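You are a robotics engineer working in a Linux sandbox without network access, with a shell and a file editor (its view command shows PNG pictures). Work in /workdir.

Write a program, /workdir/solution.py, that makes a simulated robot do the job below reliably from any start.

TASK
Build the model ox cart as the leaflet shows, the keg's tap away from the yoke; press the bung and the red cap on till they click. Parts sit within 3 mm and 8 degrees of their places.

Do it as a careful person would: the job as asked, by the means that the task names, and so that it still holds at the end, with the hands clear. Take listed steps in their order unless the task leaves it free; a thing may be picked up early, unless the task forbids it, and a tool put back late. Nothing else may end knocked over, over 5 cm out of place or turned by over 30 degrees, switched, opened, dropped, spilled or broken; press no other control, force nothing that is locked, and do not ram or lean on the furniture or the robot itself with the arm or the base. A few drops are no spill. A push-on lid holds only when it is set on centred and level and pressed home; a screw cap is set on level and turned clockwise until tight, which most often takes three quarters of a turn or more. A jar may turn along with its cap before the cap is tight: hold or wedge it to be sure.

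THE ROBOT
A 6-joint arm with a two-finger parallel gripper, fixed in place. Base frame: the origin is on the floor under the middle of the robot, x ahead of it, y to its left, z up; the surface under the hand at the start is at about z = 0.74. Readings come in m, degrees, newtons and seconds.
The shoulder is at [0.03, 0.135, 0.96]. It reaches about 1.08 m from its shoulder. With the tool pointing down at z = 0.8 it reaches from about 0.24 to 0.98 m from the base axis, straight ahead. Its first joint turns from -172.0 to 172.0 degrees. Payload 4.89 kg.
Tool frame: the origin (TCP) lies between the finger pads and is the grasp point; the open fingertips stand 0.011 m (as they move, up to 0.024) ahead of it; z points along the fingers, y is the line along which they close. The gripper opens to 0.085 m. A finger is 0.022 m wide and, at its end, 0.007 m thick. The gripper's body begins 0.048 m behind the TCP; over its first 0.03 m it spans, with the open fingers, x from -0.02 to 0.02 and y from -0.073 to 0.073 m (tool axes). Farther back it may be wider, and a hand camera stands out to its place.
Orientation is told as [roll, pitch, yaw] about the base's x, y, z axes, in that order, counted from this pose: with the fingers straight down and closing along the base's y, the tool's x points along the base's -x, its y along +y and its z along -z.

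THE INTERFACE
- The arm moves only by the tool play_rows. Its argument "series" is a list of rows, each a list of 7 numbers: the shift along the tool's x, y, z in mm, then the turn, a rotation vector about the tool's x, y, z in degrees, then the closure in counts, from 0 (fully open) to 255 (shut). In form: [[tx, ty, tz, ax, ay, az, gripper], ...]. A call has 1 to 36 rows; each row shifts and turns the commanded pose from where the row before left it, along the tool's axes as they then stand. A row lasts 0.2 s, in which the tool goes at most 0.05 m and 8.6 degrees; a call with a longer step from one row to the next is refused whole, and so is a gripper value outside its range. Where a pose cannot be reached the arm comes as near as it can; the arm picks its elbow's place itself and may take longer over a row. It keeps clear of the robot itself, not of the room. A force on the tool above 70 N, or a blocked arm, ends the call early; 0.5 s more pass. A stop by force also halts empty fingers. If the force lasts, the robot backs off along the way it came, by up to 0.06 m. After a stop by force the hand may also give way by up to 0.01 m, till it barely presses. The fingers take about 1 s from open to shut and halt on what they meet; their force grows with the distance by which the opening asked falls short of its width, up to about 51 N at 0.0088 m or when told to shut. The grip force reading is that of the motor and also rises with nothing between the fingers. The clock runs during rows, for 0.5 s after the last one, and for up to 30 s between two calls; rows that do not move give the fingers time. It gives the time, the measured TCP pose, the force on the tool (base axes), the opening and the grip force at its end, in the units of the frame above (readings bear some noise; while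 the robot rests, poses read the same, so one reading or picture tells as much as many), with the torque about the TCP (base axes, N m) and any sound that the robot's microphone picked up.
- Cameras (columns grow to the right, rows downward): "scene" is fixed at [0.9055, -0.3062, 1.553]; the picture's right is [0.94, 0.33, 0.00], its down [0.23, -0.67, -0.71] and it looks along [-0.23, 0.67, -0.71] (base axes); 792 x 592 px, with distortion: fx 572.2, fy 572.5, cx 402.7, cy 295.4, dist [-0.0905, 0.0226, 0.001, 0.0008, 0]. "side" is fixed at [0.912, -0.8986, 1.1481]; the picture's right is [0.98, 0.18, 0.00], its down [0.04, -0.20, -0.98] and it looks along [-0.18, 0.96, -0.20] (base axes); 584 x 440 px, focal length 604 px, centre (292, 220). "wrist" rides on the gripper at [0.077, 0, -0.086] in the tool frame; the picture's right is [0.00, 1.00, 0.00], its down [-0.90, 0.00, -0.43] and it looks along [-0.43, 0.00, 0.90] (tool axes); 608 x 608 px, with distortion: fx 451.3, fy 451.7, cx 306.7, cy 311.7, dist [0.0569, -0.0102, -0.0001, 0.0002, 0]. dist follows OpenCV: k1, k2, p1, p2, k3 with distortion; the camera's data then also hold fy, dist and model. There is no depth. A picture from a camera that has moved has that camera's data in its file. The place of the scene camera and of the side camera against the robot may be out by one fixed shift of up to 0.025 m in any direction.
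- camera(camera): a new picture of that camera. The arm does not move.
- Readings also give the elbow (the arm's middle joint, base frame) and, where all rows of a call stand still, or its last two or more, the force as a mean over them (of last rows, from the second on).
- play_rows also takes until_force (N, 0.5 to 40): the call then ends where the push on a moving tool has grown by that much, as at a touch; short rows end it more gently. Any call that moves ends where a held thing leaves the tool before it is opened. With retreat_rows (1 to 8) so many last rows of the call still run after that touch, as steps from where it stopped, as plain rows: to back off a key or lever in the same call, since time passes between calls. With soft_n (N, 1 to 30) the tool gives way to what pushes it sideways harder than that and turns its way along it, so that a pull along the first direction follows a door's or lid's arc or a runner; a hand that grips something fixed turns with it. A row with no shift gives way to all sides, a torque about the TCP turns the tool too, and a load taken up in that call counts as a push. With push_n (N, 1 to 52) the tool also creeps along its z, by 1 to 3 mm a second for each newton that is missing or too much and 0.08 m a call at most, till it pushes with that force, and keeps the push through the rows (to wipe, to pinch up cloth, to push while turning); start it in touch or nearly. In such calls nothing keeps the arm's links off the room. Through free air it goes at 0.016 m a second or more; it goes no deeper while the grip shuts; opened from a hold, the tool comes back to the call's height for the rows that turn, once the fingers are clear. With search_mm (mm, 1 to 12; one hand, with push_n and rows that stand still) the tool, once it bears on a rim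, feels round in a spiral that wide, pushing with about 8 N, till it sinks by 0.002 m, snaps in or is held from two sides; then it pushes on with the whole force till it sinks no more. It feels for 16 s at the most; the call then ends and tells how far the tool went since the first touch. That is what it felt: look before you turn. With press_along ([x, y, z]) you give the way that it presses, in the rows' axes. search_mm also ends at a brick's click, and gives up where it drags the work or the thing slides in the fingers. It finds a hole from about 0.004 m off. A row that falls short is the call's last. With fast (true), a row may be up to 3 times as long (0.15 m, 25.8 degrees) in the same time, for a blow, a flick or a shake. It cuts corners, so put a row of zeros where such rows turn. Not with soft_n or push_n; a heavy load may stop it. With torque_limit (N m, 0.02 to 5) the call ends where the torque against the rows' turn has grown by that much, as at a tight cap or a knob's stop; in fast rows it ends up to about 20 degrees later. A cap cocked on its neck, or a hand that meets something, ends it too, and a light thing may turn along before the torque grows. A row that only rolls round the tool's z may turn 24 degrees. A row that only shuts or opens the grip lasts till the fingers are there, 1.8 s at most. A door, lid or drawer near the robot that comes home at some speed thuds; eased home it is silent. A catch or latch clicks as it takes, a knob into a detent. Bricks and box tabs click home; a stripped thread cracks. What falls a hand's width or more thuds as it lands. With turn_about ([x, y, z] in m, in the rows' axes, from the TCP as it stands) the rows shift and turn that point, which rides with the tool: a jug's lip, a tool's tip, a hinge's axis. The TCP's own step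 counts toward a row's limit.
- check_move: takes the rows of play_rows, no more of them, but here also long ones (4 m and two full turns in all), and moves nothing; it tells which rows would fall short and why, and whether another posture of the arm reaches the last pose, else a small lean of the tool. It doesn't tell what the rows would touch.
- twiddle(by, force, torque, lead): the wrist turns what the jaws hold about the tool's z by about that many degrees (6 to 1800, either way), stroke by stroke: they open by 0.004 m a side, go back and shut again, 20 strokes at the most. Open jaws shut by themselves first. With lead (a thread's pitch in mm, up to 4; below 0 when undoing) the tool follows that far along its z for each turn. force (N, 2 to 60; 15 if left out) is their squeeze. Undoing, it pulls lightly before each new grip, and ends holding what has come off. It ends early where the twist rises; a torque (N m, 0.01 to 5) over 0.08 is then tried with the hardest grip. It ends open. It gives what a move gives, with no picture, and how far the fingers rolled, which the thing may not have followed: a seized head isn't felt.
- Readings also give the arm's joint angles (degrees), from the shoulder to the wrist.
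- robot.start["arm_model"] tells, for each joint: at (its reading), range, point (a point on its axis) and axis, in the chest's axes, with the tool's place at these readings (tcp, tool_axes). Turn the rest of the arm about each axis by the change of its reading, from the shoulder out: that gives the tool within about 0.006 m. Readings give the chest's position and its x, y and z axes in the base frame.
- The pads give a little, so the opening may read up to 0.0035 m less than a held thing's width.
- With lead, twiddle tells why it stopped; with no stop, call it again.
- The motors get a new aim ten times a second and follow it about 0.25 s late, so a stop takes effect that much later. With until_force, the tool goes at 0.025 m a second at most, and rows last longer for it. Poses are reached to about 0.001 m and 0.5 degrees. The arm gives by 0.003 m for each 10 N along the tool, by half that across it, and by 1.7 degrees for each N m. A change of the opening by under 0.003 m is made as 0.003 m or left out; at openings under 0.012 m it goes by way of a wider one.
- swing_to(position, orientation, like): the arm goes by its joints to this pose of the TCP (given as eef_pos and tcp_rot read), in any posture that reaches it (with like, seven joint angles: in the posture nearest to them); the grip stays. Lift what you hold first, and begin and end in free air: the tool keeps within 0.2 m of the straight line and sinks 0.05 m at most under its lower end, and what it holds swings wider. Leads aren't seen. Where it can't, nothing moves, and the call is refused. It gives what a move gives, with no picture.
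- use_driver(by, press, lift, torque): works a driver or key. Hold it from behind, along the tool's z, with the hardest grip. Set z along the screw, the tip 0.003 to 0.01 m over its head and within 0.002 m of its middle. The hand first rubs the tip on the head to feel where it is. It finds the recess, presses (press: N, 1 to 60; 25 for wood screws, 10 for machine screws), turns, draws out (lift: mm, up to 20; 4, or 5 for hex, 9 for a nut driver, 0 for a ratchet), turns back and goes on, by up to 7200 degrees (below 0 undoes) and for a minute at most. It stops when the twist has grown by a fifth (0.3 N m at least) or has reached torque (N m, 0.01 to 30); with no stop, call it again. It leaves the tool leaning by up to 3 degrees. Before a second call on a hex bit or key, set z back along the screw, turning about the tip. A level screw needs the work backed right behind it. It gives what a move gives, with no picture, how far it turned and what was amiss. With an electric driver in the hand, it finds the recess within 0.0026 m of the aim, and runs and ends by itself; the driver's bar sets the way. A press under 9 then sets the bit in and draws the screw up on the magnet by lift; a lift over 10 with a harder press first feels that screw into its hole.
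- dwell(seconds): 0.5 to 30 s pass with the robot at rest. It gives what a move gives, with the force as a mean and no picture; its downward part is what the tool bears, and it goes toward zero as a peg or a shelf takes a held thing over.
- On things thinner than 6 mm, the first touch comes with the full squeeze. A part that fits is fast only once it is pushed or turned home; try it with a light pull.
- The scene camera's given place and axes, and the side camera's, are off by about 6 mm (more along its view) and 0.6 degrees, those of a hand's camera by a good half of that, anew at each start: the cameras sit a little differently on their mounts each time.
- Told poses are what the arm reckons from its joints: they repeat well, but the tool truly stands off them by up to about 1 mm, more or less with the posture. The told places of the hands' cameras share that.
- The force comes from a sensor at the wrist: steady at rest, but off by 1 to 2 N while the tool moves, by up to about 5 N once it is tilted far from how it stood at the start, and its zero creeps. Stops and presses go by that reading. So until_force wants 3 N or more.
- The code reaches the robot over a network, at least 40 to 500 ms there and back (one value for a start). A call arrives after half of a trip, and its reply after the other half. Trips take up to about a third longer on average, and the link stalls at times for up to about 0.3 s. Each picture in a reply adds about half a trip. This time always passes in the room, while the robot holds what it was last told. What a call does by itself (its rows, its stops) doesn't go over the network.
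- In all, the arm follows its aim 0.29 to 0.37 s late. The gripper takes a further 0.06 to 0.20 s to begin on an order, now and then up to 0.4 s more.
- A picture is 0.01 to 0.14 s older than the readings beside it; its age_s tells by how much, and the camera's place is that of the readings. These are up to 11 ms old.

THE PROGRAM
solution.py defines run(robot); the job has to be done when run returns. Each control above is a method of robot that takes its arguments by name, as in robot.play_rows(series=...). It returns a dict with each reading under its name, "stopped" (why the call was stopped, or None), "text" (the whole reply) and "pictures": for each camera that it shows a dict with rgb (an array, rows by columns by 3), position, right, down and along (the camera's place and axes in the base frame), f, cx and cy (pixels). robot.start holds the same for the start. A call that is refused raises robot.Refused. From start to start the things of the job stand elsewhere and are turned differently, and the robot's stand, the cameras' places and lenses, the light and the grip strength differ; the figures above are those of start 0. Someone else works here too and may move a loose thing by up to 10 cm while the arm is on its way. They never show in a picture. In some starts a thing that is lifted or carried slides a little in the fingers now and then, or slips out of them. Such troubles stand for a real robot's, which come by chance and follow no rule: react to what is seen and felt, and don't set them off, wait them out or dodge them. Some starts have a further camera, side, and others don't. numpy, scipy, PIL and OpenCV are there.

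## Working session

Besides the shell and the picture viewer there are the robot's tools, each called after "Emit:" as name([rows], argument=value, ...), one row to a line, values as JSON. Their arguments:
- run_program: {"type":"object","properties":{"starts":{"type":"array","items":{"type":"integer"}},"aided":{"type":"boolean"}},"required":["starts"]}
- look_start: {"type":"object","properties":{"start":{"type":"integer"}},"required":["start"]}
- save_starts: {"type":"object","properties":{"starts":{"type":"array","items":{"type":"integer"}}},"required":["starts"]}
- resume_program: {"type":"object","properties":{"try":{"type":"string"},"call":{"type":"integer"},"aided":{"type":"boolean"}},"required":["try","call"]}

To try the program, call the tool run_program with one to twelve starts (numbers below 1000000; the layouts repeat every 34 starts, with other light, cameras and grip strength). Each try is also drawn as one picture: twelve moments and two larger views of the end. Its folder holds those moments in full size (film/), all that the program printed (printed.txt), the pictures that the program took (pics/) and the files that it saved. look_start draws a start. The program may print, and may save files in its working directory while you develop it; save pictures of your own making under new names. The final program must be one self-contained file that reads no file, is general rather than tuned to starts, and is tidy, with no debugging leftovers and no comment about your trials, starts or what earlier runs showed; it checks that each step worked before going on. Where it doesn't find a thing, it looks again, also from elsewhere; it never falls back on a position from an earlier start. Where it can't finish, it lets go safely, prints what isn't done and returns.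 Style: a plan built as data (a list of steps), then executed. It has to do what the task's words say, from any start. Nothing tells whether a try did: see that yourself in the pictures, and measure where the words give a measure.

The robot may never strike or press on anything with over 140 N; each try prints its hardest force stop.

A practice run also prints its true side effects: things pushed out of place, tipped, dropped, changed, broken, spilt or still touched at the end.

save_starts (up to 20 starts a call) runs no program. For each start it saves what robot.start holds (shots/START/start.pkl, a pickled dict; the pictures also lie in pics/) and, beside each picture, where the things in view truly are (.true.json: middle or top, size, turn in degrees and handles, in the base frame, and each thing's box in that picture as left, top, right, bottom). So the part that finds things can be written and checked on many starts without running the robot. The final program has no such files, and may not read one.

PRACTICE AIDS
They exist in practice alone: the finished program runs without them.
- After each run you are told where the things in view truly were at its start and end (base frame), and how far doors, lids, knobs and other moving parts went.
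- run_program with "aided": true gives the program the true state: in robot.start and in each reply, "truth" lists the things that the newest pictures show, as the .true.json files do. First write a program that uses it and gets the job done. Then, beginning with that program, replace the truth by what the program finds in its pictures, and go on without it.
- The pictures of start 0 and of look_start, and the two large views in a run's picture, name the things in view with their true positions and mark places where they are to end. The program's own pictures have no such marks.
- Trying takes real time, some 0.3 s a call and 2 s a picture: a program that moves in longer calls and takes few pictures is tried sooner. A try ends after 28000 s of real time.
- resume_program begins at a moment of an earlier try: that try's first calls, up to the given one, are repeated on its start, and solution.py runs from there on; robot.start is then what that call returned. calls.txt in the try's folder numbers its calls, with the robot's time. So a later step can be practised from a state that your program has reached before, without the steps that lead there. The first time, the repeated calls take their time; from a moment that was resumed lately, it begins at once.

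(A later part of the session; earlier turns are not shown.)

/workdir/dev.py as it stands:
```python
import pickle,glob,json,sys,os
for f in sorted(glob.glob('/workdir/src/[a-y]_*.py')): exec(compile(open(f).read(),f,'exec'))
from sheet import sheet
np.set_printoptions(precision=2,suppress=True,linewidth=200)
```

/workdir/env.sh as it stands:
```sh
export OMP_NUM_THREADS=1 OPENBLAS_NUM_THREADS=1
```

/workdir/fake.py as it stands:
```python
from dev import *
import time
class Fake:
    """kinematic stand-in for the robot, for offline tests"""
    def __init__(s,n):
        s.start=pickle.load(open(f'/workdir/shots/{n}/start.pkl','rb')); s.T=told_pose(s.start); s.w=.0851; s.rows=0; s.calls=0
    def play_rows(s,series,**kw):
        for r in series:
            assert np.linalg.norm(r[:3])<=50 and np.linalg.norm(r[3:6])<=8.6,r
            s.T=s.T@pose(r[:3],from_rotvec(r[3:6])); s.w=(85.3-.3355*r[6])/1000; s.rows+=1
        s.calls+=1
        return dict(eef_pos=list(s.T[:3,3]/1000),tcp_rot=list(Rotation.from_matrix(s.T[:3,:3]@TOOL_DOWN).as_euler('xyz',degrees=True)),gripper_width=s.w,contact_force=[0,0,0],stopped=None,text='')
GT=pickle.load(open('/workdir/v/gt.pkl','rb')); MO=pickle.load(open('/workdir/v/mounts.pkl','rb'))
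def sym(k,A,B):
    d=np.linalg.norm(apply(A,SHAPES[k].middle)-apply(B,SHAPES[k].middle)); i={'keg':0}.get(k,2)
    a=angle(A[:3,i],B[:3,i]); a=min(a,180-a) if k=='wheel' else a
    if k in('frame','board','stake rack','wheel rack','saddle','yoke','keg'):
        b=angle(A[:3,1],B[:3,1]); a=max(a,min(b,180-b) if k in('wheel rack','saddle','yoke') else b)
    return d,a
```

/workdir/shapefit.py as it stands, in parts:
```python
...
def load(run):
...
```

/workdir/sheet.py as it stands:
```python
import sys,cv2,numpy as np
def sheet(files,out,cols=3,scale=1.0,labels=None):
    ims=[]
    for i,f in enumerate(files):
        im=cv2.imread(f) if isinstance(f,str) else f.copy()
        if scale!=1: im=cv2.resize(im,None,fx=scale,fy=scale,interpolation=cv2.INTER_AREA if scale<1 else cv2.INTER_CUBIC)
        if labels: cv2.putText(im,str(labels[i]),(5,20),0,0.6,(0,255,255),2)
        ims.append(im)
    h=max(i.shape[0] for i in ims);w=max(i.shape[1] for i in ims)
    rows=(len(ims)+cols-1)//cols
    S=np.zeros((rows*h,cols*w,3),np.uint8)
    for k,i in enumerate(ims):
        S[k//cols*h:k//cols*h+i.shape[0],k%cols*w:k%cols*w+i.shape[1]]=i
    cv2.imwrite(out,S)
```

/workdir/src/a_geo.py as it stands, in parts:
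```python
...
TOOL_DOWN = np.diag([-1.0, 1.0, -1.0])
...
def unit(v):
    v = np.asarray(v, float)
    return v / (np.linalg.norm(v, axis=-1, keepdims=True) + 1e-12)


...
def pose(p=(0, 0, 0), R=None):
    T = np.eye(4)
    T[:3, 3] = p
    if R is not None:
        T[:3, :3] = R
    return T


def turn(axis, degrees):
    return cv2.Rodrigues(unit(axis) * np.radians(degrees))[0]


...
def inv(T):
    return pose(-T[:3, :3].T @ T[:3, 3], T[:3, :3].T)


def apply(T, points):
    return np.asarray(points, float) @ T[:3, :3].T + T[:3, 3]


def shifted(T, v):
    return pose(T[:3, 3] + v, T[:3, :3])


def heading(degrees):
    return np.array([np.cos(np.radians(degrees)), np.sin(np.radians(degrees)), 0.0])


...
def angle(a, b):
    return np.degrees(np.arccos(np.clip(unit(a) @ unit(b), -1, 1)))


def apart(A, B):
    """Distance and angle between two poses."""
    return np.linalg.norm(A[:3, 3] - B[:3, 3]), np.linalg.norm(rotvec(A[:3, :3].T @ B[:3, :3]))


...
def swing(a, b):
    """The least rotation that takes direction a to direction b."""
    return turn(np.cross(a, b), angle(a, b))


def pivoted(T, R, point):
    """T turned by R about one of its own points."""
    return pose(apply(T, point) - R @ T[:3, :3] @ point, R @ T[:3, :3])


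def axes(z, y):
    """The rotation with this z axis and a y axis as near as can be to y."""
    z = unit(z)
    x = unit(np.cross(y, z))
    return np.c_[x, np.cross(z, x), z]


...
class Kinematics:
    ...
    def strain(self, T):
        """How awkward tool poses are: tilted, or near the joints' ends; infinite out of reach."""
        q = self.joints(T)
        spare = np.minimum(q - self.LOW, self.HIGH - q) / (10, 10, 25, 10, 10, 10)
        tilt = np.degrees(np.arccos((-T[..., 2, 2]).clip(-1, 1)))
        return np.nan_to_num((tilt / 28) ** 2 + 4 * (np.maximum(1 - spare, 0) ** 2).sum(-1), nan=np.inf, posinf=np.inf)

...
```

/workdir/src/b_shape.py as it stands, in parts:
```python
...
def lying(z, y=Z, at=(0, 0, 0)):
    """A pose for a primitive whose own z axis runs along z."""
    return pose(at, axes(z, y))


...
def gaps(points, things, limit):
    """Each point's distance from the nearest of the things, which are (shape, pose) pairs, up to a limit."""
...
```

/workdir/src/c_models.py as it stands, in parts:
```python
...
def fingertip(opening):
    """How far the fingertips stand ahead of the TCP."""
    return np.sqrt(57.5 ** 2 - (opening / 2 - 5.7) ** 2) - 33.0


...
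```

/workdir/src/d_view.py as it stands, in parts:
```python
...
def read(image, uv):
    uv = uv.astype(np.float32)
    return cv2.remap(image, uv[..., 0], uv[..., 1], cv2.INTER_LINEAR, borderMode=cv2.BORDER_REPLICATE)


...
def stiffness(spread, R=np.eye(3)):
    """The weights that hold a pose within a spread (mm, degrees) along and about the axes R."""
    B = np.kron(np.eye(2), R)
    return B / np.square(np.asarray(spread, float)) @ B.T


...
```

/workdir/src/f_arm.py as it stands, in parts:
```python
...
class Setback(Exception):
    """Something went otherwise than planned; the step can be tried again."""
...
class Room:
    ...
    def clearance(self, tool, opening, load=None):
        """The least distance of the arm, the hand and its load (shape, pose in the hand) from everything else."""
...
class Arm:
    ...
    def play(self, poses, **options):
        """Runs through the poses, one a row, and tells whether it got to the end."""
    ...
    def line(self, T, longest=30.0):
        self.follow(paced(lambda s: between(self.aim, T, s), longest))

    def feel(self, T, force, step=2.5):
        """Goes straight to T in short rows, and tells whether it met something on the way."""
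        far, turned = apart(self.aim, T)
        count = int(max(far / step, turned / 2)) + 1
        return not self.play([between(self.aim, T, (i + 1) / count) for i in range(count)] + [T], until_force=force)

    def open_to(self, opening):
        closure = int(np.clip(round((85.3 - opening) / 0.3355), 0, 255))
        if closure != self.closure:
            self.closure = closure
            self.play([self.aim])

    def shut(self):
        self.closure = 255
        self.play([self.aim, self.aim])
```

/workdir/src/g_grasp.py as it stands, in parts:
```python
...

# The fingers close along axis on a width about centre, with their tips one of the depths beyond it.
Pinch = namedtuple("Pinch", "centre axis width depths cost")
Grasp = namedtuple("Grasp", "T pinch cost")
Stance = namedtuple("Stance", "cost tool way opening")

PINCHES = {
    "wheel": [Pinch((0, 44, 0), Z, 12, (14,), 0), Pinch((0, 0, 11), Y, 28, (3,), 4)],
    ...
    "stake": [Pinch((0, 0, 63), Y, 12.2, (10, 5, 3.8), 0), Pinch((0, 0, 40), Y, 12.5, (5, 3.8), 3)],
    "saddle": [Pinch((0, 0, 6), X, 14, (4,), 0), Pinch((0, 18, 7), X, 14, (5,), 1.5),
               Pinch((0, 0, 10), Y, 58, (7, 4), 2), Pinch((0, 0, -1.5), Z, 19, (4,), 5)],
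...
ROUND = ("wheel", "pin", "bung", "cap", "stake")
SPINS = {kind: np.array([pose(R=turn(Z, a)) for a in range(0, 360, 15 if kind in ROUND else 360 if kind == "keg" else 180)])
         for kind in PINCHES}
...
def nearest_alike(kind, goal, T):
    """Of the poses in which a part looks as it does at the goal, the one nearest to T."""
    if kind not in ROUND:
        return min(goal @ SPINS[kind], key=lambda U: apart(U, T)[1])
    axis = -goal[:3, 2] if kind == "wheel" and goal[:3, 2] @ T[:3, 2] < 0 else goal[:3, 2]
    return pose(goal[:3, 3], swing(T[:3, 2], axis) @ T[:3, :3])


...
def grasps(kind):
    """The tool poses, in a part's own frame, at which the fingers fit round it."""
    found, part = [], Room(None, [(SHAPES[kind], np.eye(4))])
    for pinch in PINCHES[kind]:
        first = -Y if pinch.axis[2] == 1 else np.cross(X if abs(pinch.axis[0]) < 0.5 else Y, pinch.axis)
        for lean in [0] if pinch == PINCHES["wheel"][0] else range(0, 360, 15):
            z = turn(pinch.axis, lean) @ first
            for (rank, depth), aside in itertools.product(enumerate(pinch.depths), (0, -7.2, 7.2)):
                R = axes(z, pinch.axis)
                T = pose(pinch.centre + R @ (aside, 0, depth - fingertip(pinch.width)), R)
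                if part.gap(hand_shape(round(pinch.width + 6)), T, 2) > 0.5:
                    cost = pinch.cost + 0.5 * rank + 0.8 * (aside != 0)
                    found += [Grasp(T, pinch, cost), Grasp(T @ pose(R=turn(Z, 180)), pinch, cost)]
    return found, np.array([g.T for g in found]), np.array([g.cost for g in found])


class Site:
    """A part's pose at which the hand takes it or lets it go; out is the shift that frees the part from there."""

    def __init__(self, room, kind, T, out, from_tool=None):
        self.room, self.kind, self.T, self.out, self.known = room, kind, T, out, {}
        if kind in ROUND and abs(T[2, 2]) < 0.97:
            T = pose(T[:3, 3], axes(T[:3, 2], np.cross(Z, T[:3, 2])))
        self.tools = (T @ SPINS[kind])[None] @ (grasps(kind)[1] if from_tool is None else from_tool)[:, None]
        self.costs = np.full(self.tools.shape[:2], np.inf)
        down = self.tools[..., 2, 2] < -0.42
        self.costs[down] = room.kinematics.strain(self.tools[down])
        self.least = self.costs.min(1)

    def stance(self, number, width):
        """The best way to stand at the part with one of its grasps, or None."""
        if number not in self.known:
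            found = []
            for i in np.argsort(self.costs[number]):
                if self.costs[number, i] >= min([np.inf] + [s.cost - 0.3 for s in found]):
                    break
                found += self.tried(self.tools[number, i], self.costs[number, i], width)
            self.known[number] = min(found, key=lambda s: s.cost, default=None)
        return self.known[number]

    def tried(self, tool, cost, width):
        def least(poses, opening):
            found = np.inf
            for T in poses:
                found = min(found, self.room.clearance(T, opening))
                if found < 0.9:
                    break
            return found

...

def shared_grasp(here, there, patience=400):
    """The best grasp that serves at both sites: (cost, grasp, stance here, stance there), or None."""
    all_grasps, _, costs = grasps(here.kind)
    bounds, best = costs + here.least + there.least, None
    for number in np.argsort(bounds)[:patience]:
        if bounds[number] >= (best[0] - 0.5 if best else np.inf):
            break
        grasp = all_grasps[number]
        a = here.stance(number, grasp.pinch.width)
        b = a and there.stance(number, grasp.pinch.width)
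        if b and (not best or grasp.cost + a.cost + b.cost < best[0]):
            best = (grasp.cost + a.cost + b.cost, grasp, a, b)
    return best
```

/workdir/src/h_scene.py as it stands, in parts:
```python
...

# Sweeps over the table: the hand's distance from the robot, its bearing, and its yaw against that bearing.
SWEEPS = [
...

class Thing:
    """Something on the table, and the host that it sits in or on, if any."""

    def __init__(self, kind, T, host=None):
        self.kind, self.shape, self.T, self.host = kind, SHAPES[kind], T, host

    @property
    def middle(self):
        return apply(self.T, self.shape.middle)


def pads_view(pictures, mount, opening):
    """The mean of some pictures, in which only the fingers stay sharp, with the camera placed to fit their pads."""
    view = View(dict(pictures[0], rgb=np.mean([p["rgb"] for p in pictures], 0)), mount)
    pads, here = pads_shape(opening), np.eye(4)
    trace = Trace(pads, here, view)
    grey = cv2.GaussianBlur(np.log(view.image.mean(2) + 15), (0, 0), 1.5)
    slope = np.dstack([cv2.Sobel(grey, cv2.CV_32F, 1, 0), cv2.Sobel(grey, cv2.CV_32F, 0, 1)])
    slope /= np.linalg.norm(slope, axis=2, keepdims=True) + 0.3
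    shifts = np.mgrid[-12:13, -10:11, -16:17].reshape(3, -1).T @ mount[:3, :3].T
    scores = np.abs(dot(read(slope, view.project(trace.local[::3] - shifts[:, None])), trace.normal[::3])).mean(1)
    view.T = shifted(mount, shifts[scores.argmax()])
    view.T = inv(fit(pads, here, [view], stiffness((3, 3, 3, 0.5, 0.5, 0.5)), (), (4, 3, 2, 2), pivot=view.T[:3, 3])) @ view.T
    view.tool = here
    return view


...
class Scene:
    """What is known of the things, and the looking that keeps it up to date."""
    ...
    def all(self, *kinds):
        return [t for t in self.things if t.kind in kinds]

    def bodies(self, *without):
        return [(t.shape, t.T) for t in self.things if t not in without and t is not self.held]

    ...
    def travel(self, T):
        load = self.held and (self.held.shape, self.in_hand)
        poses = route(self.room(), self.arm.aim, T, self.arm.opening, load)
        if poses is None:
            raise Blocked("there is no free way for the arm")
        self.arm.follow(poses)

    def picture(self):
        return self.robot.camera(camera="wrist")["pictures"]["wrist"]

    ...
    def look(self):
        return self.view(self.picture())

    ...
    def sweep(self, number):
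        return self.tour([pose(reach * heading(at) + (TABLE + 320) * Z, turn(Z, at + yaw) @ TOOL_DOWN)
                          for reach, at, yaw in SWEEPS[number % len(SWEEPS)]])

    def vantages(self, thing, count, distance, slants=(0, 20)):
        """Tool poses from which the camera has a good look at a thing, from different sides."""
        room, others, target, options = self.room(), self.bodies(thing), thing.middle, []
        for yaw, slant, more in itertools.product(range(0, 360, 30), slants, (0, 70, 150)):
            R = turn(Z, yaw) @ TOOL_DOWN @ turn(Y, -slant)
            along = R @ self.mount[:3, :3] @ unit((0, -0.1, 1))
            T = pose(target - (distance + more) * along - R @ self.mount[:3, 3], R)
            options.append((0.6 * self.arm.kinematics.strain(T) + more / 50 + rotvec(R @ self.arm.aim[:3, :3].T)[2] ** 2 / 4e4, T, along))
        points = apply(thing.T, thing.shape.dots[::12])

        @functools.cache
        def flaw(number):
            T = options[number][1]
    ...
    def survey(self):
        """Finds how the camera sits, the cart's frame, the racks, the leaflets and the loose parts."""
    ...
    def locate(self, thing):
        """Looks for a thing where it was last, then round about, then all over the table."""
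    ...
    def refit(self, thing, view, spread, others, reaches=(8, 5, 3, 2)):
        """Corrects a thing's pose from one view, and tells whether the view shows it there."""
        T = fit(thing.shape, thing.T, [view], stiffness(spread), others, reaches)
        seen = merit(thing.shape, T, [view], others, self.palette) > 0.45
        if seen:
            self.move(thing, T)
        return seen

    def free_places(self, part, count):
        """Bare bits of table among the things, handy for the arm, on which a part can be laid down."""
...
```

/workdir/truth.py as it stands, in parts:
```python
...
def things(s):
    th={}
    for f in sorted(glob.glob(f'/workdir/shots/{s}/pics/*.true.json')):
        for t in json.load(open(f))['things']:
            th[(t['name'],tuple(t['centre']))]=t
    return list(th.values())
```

View /workdir/v/a.png

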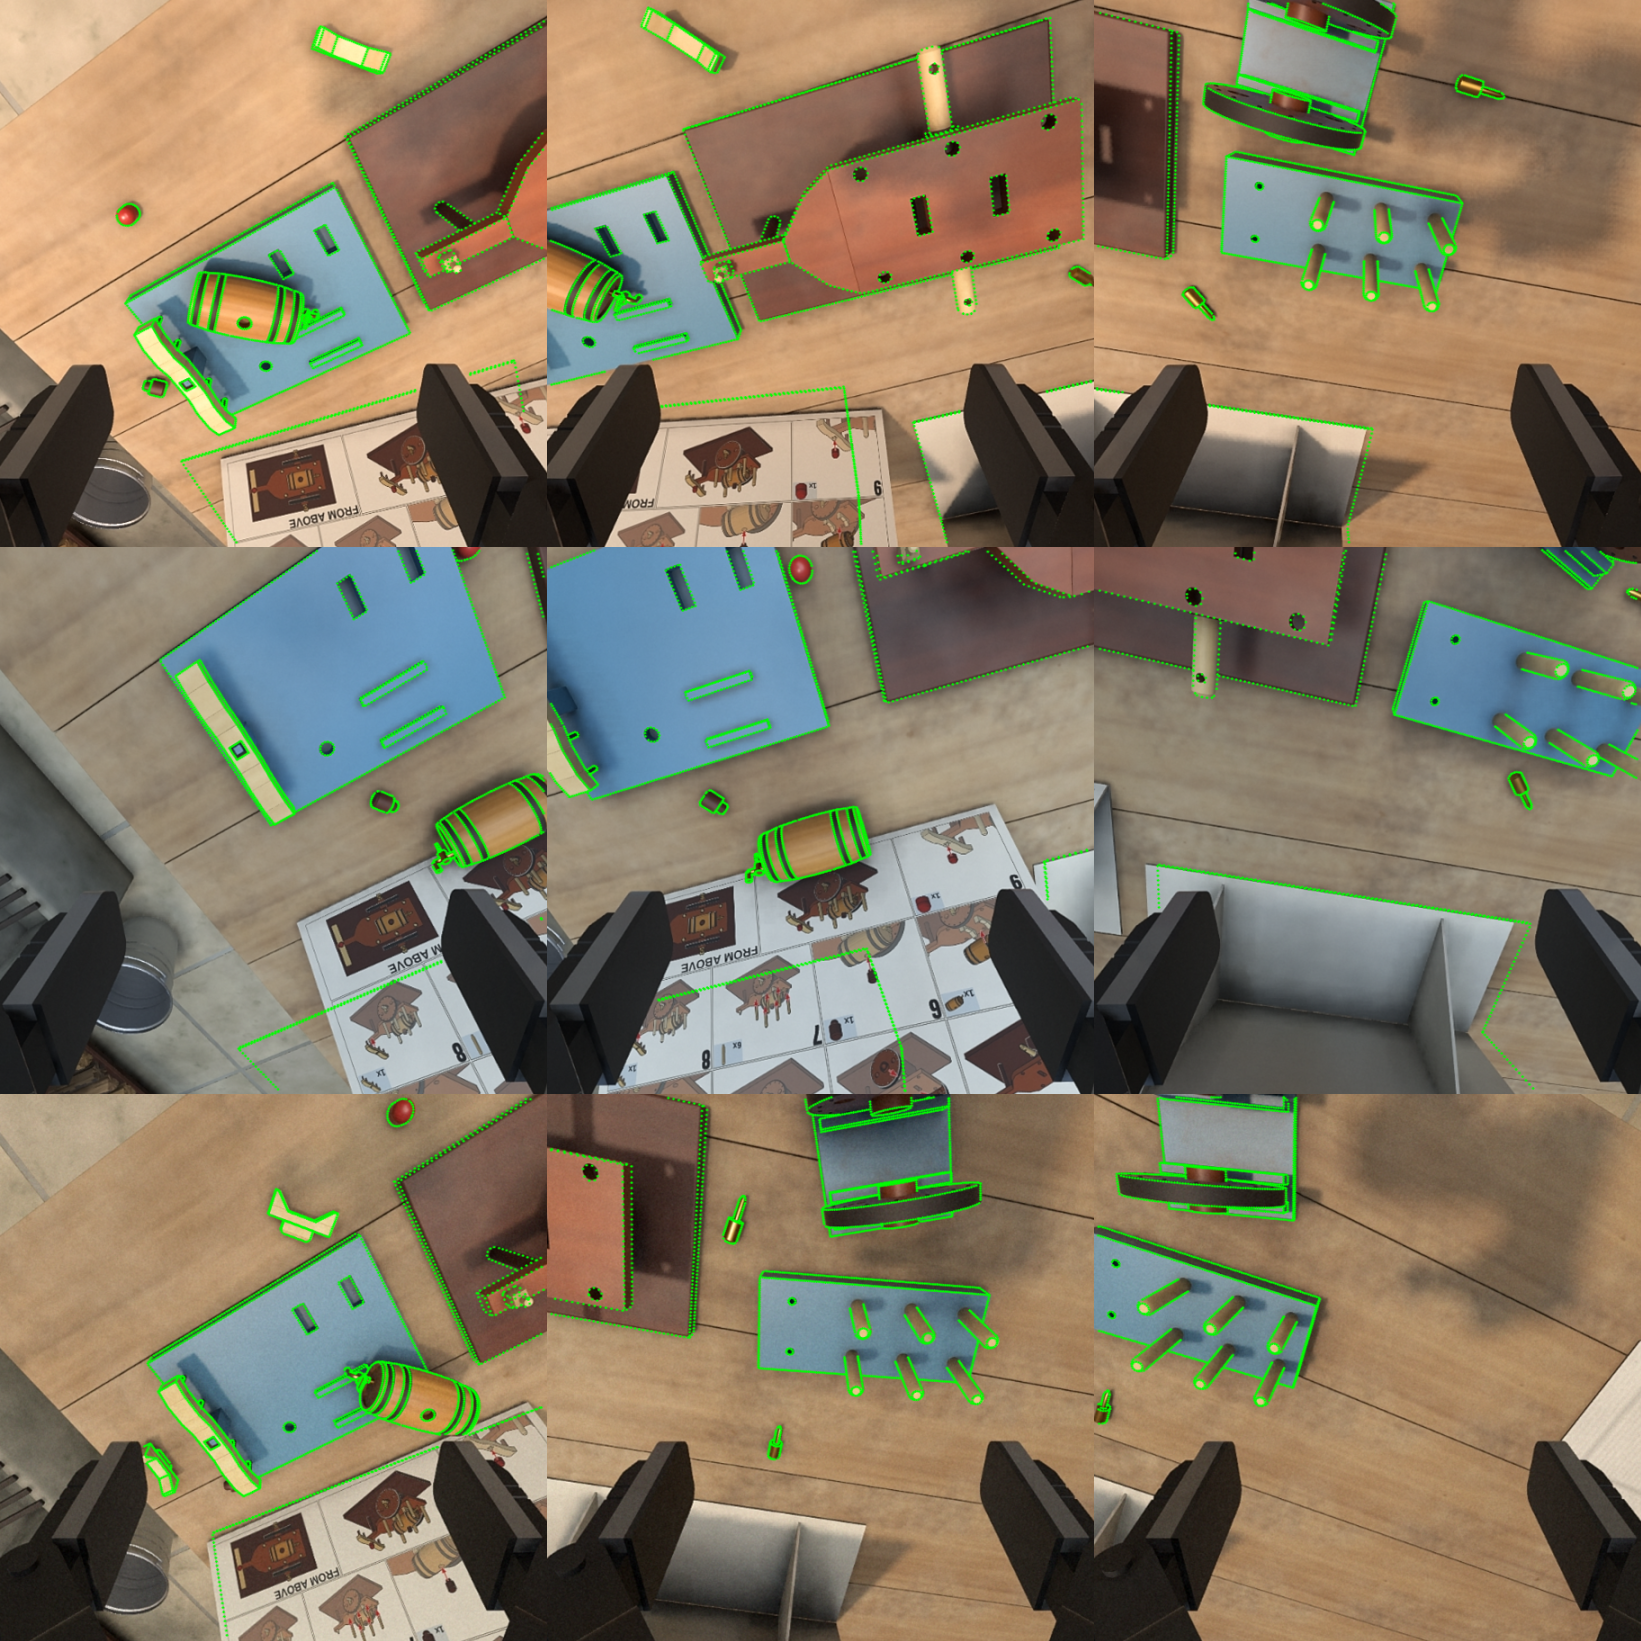

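```bash
cd /workdir && python - <<'E'
s=open('/workdir/src/h_scene.py').read()
a=s.index('# Sweeps over the table'); b=s.index('class Thing')
s=s[:a]+'''# Sweeps over the table: the hand's distance from the robot, its bearing, its yaw against that bearing, its slant.
SWEEPS = [
    [(520, b, 0, 0) for b in (80, 48, 16)] + [(790, b, 0, 0) for b in range(2, 85, 16)]
    + [(600, b, 150, 20) for b in range(100, 19, -20)],
    [(800, b, 90, 0) for b in range(65, -20, -16)] + [(560, b, 70, 0) for b in (-15, 10, 35, 60)]
    + [(560, b, -90, 0) for b in (100, 75, 50, 25)] + [(800, b, -90, 0) for b in range(25, 100, 16)],
]


'''+s[b:]
s=s.replace('''turn(Z, at + yaw) @ TOOL_DOWN)
                          for reach, at, yaw in SWEEPS''','''looking(at + yaw, slant))
                          for reach, at, yaw, slant in SWEEPS''')
s=s.replace('R = turn(Z, yaw) @ TOOL_DOWN @ turn(Y, -slant)','R = looking(yaw, slant)')
s=s.replace('''def pads_view(''','''def looking(yaw, slant=0):
    """The hand pointing down, slanted the way that its camera looks."""
    return turn(Z, yaw) @ TOOL_DOWN @ turn(Y, -slant)


def pads_view(''')
open('/workdir/src/h_scene.py','w').write(s)

s=open('/workdir/src/g_grasp.py').read()
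a=s.index('class Site:'); b=s.index('    def stance(')
s=s[:a]+'''class Site:
    """A part's pose at which the hand takes it or lets it go; out is the shift that frees the part from there."""

    def __init__(self, room, kind, T, out):
        self.room, self.kind, self.T, self.out, self.known = room, kind, T, out, {}
        if kind in ROUND and abs(T[2, 2]) < 0.97:
            T = pose(T[:3, 3], axes(T[:3, 2], np.cross(Z, T[:3, 2])))
        all_grasps, from_tool, _ = grasps(kind)
        self.tools = (T @ SPINS[kind])[None] @ from_tool[:, None]
        upward = self.tools[..., 2, :]
        widths = np.array([g.pinch.width + 7 for g in all_grasps])[:, None]
        lowest = upward @ (0, 0, 0, 1) + fingertip(widths) * upward[..., 2] - 11 * np.abs(upward[..., 0]) \\
            - (widths / 2 + 7.5) * np.abs(upward[..., 1])
        possible = (upward[..., 2] < -0.42) & (lowest > TABLE + 0.5)
        self.costs = np.full(possible.shape, np.inf)
        self.costs[possible] = room.kinematics.strain(self.tools[possible])
        self.least = self.costs.min(1)

'''+s[b:]
a=s.index('def shared_grasp')
s=s[:a]+'''def shared_grasp(here, there, limit=np.inf, patience=400):
    """The best move from one site to another with one grasp, if there is one that costs less than the limit."""
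    all_grasps, _, costs = grasps(here.kind)
    bounds, best = costs + here.least + there.least, None
    for number in np.argsort(bounds)[:patience]:
        if bounds[number] >= (best.cost - 0.5 if best else limit):
            break
        grasp = all_grasps[number]
        a = here.stance(number, grasp.pinch.width)
        b = a and there.stance(number, grasp.pinch.width)
        if b and grasp.cost + a.cost + b.cost < (best.cost if best else limit):
            best = Move(grasp.cost + a.cost + b.cost, grasp, a, b, there)
    return best


def upright(kind, T, goal):
    """By how much a part has to be tipped to stand as it does at the goal."""
    tip = angle(T[2, :3], goal[2, :3])
    return abs(angle(T[2, :3], Z) - angle(goal[2, :3], Z)) if kind in ROUND else tip


def next_move(here, goal, places):
    """A part's move straight to its goal or, if that is much the harder, to one of some places on the table."""
    kind, best = here.kind, shared_grasp(here, goal)
    if best and best.cost < 12:
        return best
    base = grasps(kind)[2]
    yaws = range(0, 360, 45)
    stops = [Site(here.room, kind, pose(place, turn(Z, yaw)) @ rest, here.out)
             for place in places() for rest in RESTS[kind] for yaw in yaws
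             if upright(kind, rest, goal.T) < upright(kind, here.T, goal.T) + 15 and upright(kind, rest, here.T) < 110]
    bounds = [((base + here.least + stop.least).min(), (base + goal.least + stop.least).min()) for stop in stops]
    cost = best.cost if best else np.inf
    for number in np.argsort([max(b) + 0.3 * min(b) for b in bounds])[:40]:
        if max(bounds[number]) + 0.3 * min(bounds[number]) + 4 < cost:
            first = shared_grasp(here, stops[number], cost - 4)
            second = first and shared_grasp(stops[number], goal, cost - 4)
            both = second and max(first.cost, second.cost) + 0.3 * min(first.cost, second.cost) + 4
            if both and both < cost:
                best, cost = first, both
    if not best:
        for stop, (bound, _) in zip(stops, bounds):
            gain = (upright(kind, here.T, goal.T) - upright(kind, stop.T, goal.T)) / 4
            if gain > 4 and bound - gain < cost - 0.5:
                first = shared_grasp(here, stop, cost + gain)
                if first:
                    best, cost = first, first.cost - gain
    return best
'''
s=s.replace('''Stance = namedtuple("Stance", "cost tool way opening")''','''Stance = namedtuple("Stance", "cost tool way opening")
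Move = namedtuple("Move", "cost grasp take put site")''')
open('/workdir/src/g_grasp.py','w').write(s)
E
cat > src/i_job.py <<'E'


# ---------------------------------------------------------------- the job

# A step fits a part to its place on a host, coming from the shift out; or it presses that part until it clicks.
Step = namedtuple("Step", "action kind host place out")

BUNG, CAP = ("bung", "keg", pose((0, 0, 28.5)), 16 * Z), ("cap", "frame", pose((135.4, 0, 118)), 16 * Z)
PLAN = [
    *[Step("fit", "wheel", "frame", lying(Y, at=(-45, 67 * side, 78)), 61 * side * Y) for side in (1, -1)],
    *[Step("fit", "pin", "frame", pose((-45, 91.8 * side, 85.8)), 30 * Z) for side in (1, -1)],
    *[Step("fit", "saddle", "frame", pose((x, 0, 104)), 19 * Z) for x in (-73, -17)],
    Step("fit", "keg", "frame", pose((-45, 0, 140)), 22 * Z),
    Step("fit", *BUNG), Step("press", *BUNG),
    *[Step("fit", "stake", "frame", pose((x, y, 104)), 20 * Z) for x, y in STAKE_HOLES],
    Step("fit", "yoke", "frame", pose((135.4, 0, 104)), 28 * Z),
    Step("fit", *CAP), Step("press", *CAP),
]
LIFT, STAND_OFF = 30 * Z, 42


class Builder:
    """Carries out the steps."""

    def __init__(self, robot):
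        self.scene = Scene(robot)
        self.arm, self.fitted, self.pinch = self.scene.arm, {}, None

    def host(self, step):
        hosts = self.scene.all(step.host)
        if not hosts or step.host != "frame" and hosts[0] not in self.fitted.values():
            raise Setback(f"the {step.host} is not in its place")
        return hosts[0]

    def goal(self, step):
        T = self.host(step).T
        return T @ step.place, T[:3, :3] @ step.out

    def choose(self, step):
        """The spare part of the step's kind that lies nearest to its goal."""
        spares = [t for t in self.scene.all(step.kind) if t not in self.fitted.values()]
        if not spares:
            raise Setback(f"no {step.kind} is to be seen")
        return min(spares, key=lambda t: np.linalg.norm(t.middle - self.goal(step)[0][:3, 3]))

    def take(self, part, move):
        scene, arm, stance, self.pinch = self.scene, self.arm, move.take, move.grasp.pinch
        scene.move(part, stance.tool @ inv(move.grasp.T))
        scene.travel(shifted(stance.tool, STAND_OFF * stance.way))
        if not scene.refit(part, scene.look(), (1.5, 1.5, 0.4, 1, 1, 3), scene.bodies(part)):
            raise Setback(f"the {part.kind} is not where it was")
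        tool = part.T @ move.grasp.T
        arm.open_to(stance.opening)
        arm.line(shifted(tool, STAND_OFF * stance.way))
        if arm.feel(tool, 8) and apart(arm.at, tool)[0] > 2:
            arm.line(shifted(tool, STAND_OFF * stance.way))
            raise Setback(f"the fingers met something at the {part.kind}")
        arm.shut()
        if not -4.5 < arm.opening - self.pinch.width < 2:
            arm.open_to(stance.opening)
            arm.line(shifted(tool, STAND_OFF * stance.way))
            raise Setback(f"the fingers missed the {part.kind}")
        scene.held, scene.in_hand, part.host = part, squared(inv(arm.at) @ part.T, self.pinch), None
        arm.feel(shifted(arm.aim, LIFT), 40)

    def sight(self, host):
        """Corrects the poses of the held part and of its host from one picture."""
        scene, view, part = self.scene, self.scene.look(), self.scene.held
        others = scene.bodies()
        T = view.tool @ scene.in_hand
        stiff = stiffness((1.5, 0.4, 1.5, 0.7, 4, 0.7), view.tool[:3, :3])
        T = fit(part.shape, T, [view], stiff, others, (14, 9, 6, 4, 3), pivot=np.array(self.pinch.centre, float))
        scene.in_hand = inv(view.tool) @ T
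        if host and not scene.refit(host, view, (1.5, 1.5, 1, 0.1, 0.1, 1) if host.kind == "frame" else (1, 1, 1, 3, 3, 2),
                                    scene.bodies(host) + [(part.shape, T)], (6, 4, 3, 2)):
            raise Setback(f"the {host.kind} is not where it was")

    def tool_for(self, goal):
        """The tool pose that brings the held part to a goal."""
        scene = self.scene
        return nearest_alike(scene.held.kind, goal, self.arm.aim @ scene.in_hand) @ inv(scene.in_hand)

    def let_go(self, stance):
        scene, arm = self.scene, self.arm
        scene.held.T, scene.held = arm.at @ scene.in_hand, None
        arm.open_to(stance.opening)
        arm.feel(shifted(arm.aim, STAND_OFF * stance.way), 15, 5)

    def put(self, move, step):
        scene, arm, part = self.scene, self.arm, self.scene.held
        host = step and self.host(step)
        goal, out = move.site.T, move.site.out
        scene.travel(shifted(move.put.tool, out + 12 * unit(out)))
        for attempt in range(3):
            self.sight(host)
            if step:
                goal, out = self.goal(step)
            tool = self.tool_for(goal)
            arm.line(shifted(tool, out))
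            beyond = 0 if part.kind == "wheel" and step else 2
            arm.feel(shifted(tool, -beyond * unit(out)), 9, 2)
            short = (arm.at - tool)[:3, 3] @ unit(out)
            if short < (7 if part.kind in ("bung", "cap") else 2.5):
                break
            arm.line(shifted(tool, out))
        else:
            raise Setback(f"the {part.kind} does not go in")
        self.let_go(move.put)

    def fit(self, number, step):
        scene = self.scene
        part = self.choose(step)
        for _ in range(7):
            if not part.host:
                scene.locate(part)
            room = scene.room(part)
            goal = Site(room, part.kind, *self.goal(step))
            move = next_move(Site(room, part.kind, part.T, LIFT), goal, lambda: scene.free_places(part, 3))
            if not move:
                raise Setback(f"the hand can't get at the {part.kind}")
            self.take(part, move)
            self.put(move, step if move.site is goal else None)
            if move.site is goal:
                part.host, self.fitted[number] = self.host(step), part
                return

    def press(self, number, step):
        scene, arm, part = self.scene, self.arm, self.fitted[number - 1]
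        top = apply(part.T, part.shape.hi * Z)
        room = scene.room(part)
        tools = [pose(top + (fingertip(0) + 8) * Z, looking(yaw)) for yaw in range(0, 360, 15)]
        tool = min(tools, key=lambda T: arm.kinematics.strain(T) - min(room.clearance(T, 0), 10) + apart(T, arm.aim)[1] / 100)
        scene.travel(shifted(tool, 15 * Z))
        arm.shut()
        arm.heard = ""
        arm.feel(shifted(tool, -20 * Z), 4, 2)
        for force in (15, 30, 50):
            if "click" not in arm.heard:
                arm.play([arm.aim] * 8, push_n=force)
        arm.aim = arm.at
        arm.line(shifted(tool, 35 * Z))
        if "click" not in arm.heard:
            raise Setback(f"the {part.kind} did not click")


def squared(T, pinch):
    """A part's pose in the hand once the pads have centred it and turned it square to them."""
    axis = T[:3, :3] @ pinch.axis
    T = pivoted(T, swing(axis, np.sign(axis[1]) * Y), np.array(pinch.centre, float))
    return shifted(T, -apply(T, pinch.centre)[1] * Y)


def run(robot):
    builder = Builder(robot)
    builder.scene.survey()
    for number, step in enumerate(PLAN):
        for attempt in range(3):
            try:
                getattr(builder, step.action)(number, step)
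                break
            except Setback as setback:
                print(f"{step.action} {step.kind}: {setback}")
                if builder.scene.held:
                    return
E
cat > t13.py <<'E'
from fake import *
def scene(n):
    b=Builder(Fake(n)); sc=b.scene; sc.mount=MO[f'007_start{n}'][0]
    L=pickle.load(open(f'v/scene{n}.pkl','rb')); sc.things=[Thing(k,T) for k,T,h in L]
    for t,(k,T,h) in zip(sc.things,L): t.host=sc.things[h] if h is not None else None
    return b,sc
if __name__=='__main__':
  K=Kinematics(Fake(0).start)
  for sw in SWEEPS: print([np.round(K.strain(pose(reach * heading(at) + (TABLE + 320) * Z, looking(at + yaw, slant))),1).item() for reach, at, yaw, slant in sw])
  for n in [int(a) for a in sys.argv[1:]]:
    b,sc=scene(n); msg=f'{n}: '; T0=time.time()
    for number,step in enumerate(PLAN):
        if step.action!='fit': continue
        try: part=b.choose(step)
        except Setback as e: msg+=f'{e}; '; continue
        t0=time.time(); msg+=part.kind
        for _ in range(7):
            if not part.host:
                for T in sc.vantages(part,2,170+1.1*part.shape.radius):
                    try: sc.travel(T)
                    except Blocked: msg+=' Vblocked'
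            room=sc.room(part); goal=Site(room,part.kind,*b.goal(step))
            mv=next_move(Site(room,part.kind,part.T,LIFT),goal,lambda:sc.free_places(part,3))
            if not mv: msg+=' NONE'; break
            tl=lambda T:angle(T[:3,2],-Z)
            msg+=f' {mv.cost:.0f}' + (f'({tl(mv.take.tool):.0f},{tl(mv.put.tool):.0f})' if tl(mv.take.tool)+tl(mv.put.tool)>3 else '')
            try:
                sc.arm.open_to(85); sc.travel(shifted(mv.take.tool,STAND_OFF*mv.take.way)); sc.arm.open_to(mv.grasp.pinch.width); sc.arm.line(shifted(mv.take.tool,LIFT)); sc.held,sc.in_hand=part,inv(mv.grasp.T)
                out=mv.site.out; sc.travel(shifted(mv.put.tool,out+12*unit(out)))
            except Blocked: msg+=' BLOCKED'+('put' if sc.held else 'take')
            sc.held=None; part.T=mv.put.tool@inv(mv.grasp.T); part.host=None; sc.arm.line(shifted(mv.put.tool,STAND_OFF*mv.put.way)); sc.arm.open_to(mv.put.opening)
            if mv.site is goal: break
        part.T=b.goal(step)[0]; part.host=b.host(step); b.fitted[number]=part
        msg+=f' [{time.time()-t0:.0f}s]; ' if time.time()-t0>3 else '; '
    print(msg,round(time.time()-T0),sc.robot.rows,flush=True)
E
. ./env.sh; (python t13.py 2 3 5 7  > v/o1.txt 2>&1 &  python t13.py 12 13 16 29 > v/o2.txt 2>&1; wait); cat v/o1.txt v/o2.txt
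```

```text
[0.0, 0.0, 0.0, 0.0, 0.0, 0.0, 0.0, 0.0, 0.0, 0.5, 0.5, 0.6, 0.8, 1.3]
[0.0, 0.0, 0.0, 0.0, 0.0, 0.0, 0.0, 0.0, 0.0, 0.0, 0.0, 0.0, 0.0, 0.0, 0.0, 0.0, 0.0, 0.0, 0.0]
2: wheel 0; wheel 0; pin NONE; pin 0 9(60,30); saddle 1; saddle 1; keg 0(4,15); bung 7(45,45) 0; stake 0; stake 0; stake 0; stake 0; stake 0; stake 0; yoke 2; cap 1;  10 1429
3: wheel 0; wheel 0; pin NONE; pin 0 9(60,30); saddle 1; saddle 1; keg 0; bung NONE; stake 0; stake 0; stake 0; stake 0; stake 0; stake 1(15,15); yoke 2; cap 1;  8 1292
5: wheel 0; wheel 0; pin 1 9(60,30); pin 0 9(60,30); saddle 2; saddle 4(15,15); keg 4(35,34) 8(37,37) 2(23,22) [4s]; bung NONE; stake 0; stake 0; stake 0; stake 0; stake 0; stake 0; yoke 2; cap 1;  12 1548
7: wheel 0; wheel 0; pin 1 11(60,30); pin 0 11(60,30); saddle 1; saddle 1; keg 0(4,15); bung NONE; stake 0; stake 0; stake 0; stake 0; stake 0; stake 0; yoke 2; cap 1;  9 1315
[0.0, 0.0, 0.0, 0.0, 0.0, 0.0, 0.0, 0.0, 0.0, 0.5, 0.5, 0.6, 0.8, 1.3]
[0.0, 0.0, 0.0, 0.0, 0.0, 0.0, 0.0, 0.0, 0.0, 0.0, 0.0, 0.0, 0.0, 0.0, 0.0, 0.0, 0.0, 0.0, 0.0]
12: wheel 0; wheel 0; pin 9(60,30); pin 0 9(60,30); saddle 3(14,0); saddle 2; keg 0; bung 7(45,45) 0; stake 0; stake 0; stake 0; stake 0; stake 0; stake 0; yoke 2; cap 1;  10 1224
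13: wheel 0; wheel 0; pin 0 9(60,30); pin 1 10(60,30); saddle 1(12,0); saddle 1; keg 0; bung NONE; stake 0; stake 0; stake 0; stake 0; stake 0; stake 0; yoke 2; cap 2;  10 1425
16: wheel 0; wheel 0; pin 1 9(60,30); pin 1 9(60,30); saddle 1; saddle 8(45,45) 1; keg 0; bung 7(45,45) 0; stake 0; stake 0; stake 0; stake 0; stake 0; stake 0; yoke 2; cap 1;  10 1899
29: wheel 0; wheel 0; pin 0 9(60,30); pin 1 9(60,30); saddle 1; saddle 1; keg 0(5,15); bung NONE; stake 0; stake 0; stake 0; stake 0; stake 0; stake 0; yoke 2; cap 1;  9 1345
```

```bash
cd /workdir && python - <<'E'
s=open('/workdir/src/g_grasp.py').read()
a=s.index('# The fingers close'); b=s.index('Grasp = ')
s=s[:a]+'''# The fingers close along axis on a width about centre, their tips one of the depths beyond it, at one of the leans.
Pinch = namedtuple("Pinch", "centre axis width depths cost leans", defaults=[range(0, 360, 15)])
'''+s[b:]
a=s.index('PINCHES = {'); b=s.index('    "saddle": [Pinch')
s=s[:a]+'''STEEP = (0, 15, 30, 37.5, 45, 52.5, 60, 75, 90)
PINCHES = {
    "wheel": [Pinch((0, 44, 0), Z, 12, (14,), 0, [0]), Pinch((0, 0, 11), Y, 28, (3,), 4, STEEP)],
    "pin": [Pinch((0, 0, z), Y, 13, (5, 3.5), (z - 9.5) / 4, STEEP) for z in (9.5, 12, 14.5)],
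    "bung": [Pinch((0, 0, z), Y, 18, (5, 3.5), (z - 8.5) / 4, STEEP) for z in (8.5, 11, 13.5)]
    + [Pinch((0, 0, 6), Y, 18, (3.5,), 2, (120, 135, 150, 180))],
    "cap": [Pinch((0, 0, 7.5), Y, 18, (5, 3.5), 0, (*STEEP, 120, 135, 150, 180)), Pinch((0, 0, 11.5), Y, 18, (3.5,), 3, STEEP)],
    "stake": [Pinch((0, 0, 63), Y, 12.2, (10, 5, 3.5), 0, STEEP), Pinch((0, 0, 40), Y, 12.5, (5, 3.5), 3, STEEP)],
'''+s[b:]
s=s.replace('''        for lean in [0] if pinch == PINCHES["wheel"][0] else range(0, 360, 15):''','''        for lean in pinch.leans:''')
s=s.replace('''        first = -Y if pinch.axis[2] == 1 else np.cross(X if abs(pinch.axis[0]) < 0.5 else Y, pinch.axis)''',
'''        first = -Y if abs(pinch.axis[2]) > 0.5 and kind != "keg" else np.cross(pinch.axis, X if abs(pinch.axis[0]) < 0.5 else -Y)''')
s=s.replace('''(0, -7.2, 7.2)):''','''(0, -3.8, 3.8, -7.5, 7.5)):''')
s=s.replace('''0.8 * (aside != 0)''','''abs(aside) / 7''')
s=s.replace('''for rest in RESTS[kind] for yaw in yaws''','''for rest in RESTS[kind][:1 if kind == "bung" else None] for yaw in yaws''')
open('/workdir/src/g_grasp.py','w').write(s)
E
sed -i 's/^  for sw in SWEEPS.*$//' t13.py
. ./env.sh; python -c "
from dev import *
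for k in PINCHES: print(k,len(grasps(k)[0]), grasps(k)[0][0].T[:3].ravel())"; (python t13.py 2 3 5 7  > v/o1.txt 2>&1 &  python t13.py 12 13 16 29 > v/o2.txt 2>&1; wait); cat v/o1.txt v/o2.txt
```

```text
wheel 36 [ 1.   0.   0.   0.   0.   0.  -1.  54.5 -0.   1.   0.   0. ]
pin 540 [-1.    0.    0.    0.    0.    1.    0.    0.    0.    0.   -1.   28.99]
bung 580 [-1.    0.    0.    0.    0.    1.    0.    0.    0.    0.   -1.   27.91]
cap 350 [-1.    0.    0.    0.    0.    1.    0.    0.    0.    0.   -1.   26.91]
stake 450 [-1.   0.   0.   0.   0.   1.   0.   0.   0.   0.  -1.  77.5]
saddle 1004 [-0.    1.    0.    0.    1.    0.    0.    0.    0.    0.   -1.   26.49]
yoke 350 [-0.    1.    0.    0.    1.    0.    0.    0.    0.    0.   -1.   26.84]
keg 5286 [-1.    0.    0.    0.    0.    1.    0.    0.    0.    0.   -1.    7.79]
2: wheel 0; wheel 0; pin 1 9(60,30) [3s]; pin 0 9(60,30) [4s]; saddle 1; saddle 1; keg 0(4,15); bung 8(30,60); stake 0; stake 0; stake 0; stake 0; stake 0; stake 0; yoke 2; cap 1;  14 1337
3: wheel 0; wheel 0; pin NONE; pin 9(45,45); saddle 1; saddle 1; keg 0; bung 2 8(60,30) [6s]; stake 0; stake 0; stake 0; stake 0; stake 0; stake 1(15,15); yoke 2; cap 1;  10 1209
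5: wheel 0; wheel 0; pin 9(60,30); pin 0 9(60,30) [4s]; saddle 2; saddle 4(15,15); keg 4(35,34) 7(37,37) 2(23,22) [6s]; bung 0 8(60,30) [8s]; stake 0; stake 0; stake 0; stake 0; stake 0; stake 0; yoke 2; cap 1;  21 1427
7: wheel 0; wheel 0; pin 1 10(53,38) [4s]; pin 12(52,37); saddle 1; saddle 1; keg 0(4,15); bung NONE; stake 0; stake 0; stake 0; stake 0; stake 0; stake 0; yoke 2; cap 1;  11 1144
12: wheel 0; wheel 0; pin 9(60,30); pin 0 9(60,30) [4s]; saddle 3(14,0); saddle 2; keg 0; bung 8(52,38); stake 0; stake 0; stake 0; stake 0; stake 0; stake 0; yoke 2; cap 1;  13 1179
13: wheel 0; wheel 0; pin 0 9(60,30) [4s]; pin 1 9(53,38) [4s]; saddle 1(12,0); saddle 1; keg 0; bung 0 8(53,38) [9s]; stake 0; stake 0; stake 0; stake 0; stake 0; stake 0; yoke 2; cap 2;  21 1303
16: wheel 0; wheel 0; pin 1 9(60,30) [4s]; pin 10(60,30); saddle 1; saddle 9(45,45) 1; keg 0; bung 8(30,60); stake 0; stake 0; stake 0; stake 0; stake 0; stake 0; yoke 2; cap 1;  11 1560
29: wheel 0; wheel 0; pin 0 9(60,30) [4s]; pin 1 9(60,30) [5s]; saddle 1; saddle 1; keg 0(5,15); bung NONE; stake 0; stake 0; stake 0; stake 0; stake 0; stake 0; yoke 2; cap 1;  14 1289
```

```bash
cd /workdir && cat > t14.py <<'E'
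from t13 import *
for n,k in ((3,'pin'),(7,'bung'),(29,'bung')):
    b,sc=scene(n)
    for p in sc.all(k):
        room=sc.room(p); s=Site(room,k,p.T,LIFT); G=grasps(k)[0]
        ok=[(round(s.stance(i,G[i].pinch.width).cost,1),round(angle(s.stance(i,0).tool[:3,2],-Z))) for i in range(len(G)) if s.least[i]<np.inf and s.stance(i,G[i].pinch.width)]
        print(n,k,p.middle,np.hypot(*p.middle[:2]).round(),p.T[:3,2],[(t.kind,round(float(gaps(p.middle[None],[(t.shape,t.T)],60)[0]))) for t in sc.things if t is not p and gaps(p.middle[None],[(t.shape,t.T)],60)[0]<60],np.isfinite(s.least).sum(),len(ok),sorted(set(ok))[:8])
E
. ./env.sh; python t14.py
```

```text
3 pin [109.   723.99 746.59] 732.0 [-0.46 -0.89  0.  ] [] 144 99 [(np.float64(0.0), 0), (np.float64(0.3), 15), (np.float64(0.4), 15), (np.float64(1.1), 30), (np.float64(1.4), 0), (np.float64(1.4), 15), (np.float64(1.5), 0), (np.float64(1.5), 15)]
3 pin [350.28 936.8  747.03] 1000.0 [ 0.99 -0.1   0.  ] [] 0 0 []
7 bung [689.06 242.64 748.64] 731.0 [ 0.34  0.94 -0.  ] [('frame', 34), ('board', 14), ('keg', 59)] 222 0 []
29 bung [740.03 296.12 748.87] 797.0 [ 1.    0.05 -0.01] [('frame', 30), ('board', 15), ('cap', 60)] 142 0 []
```

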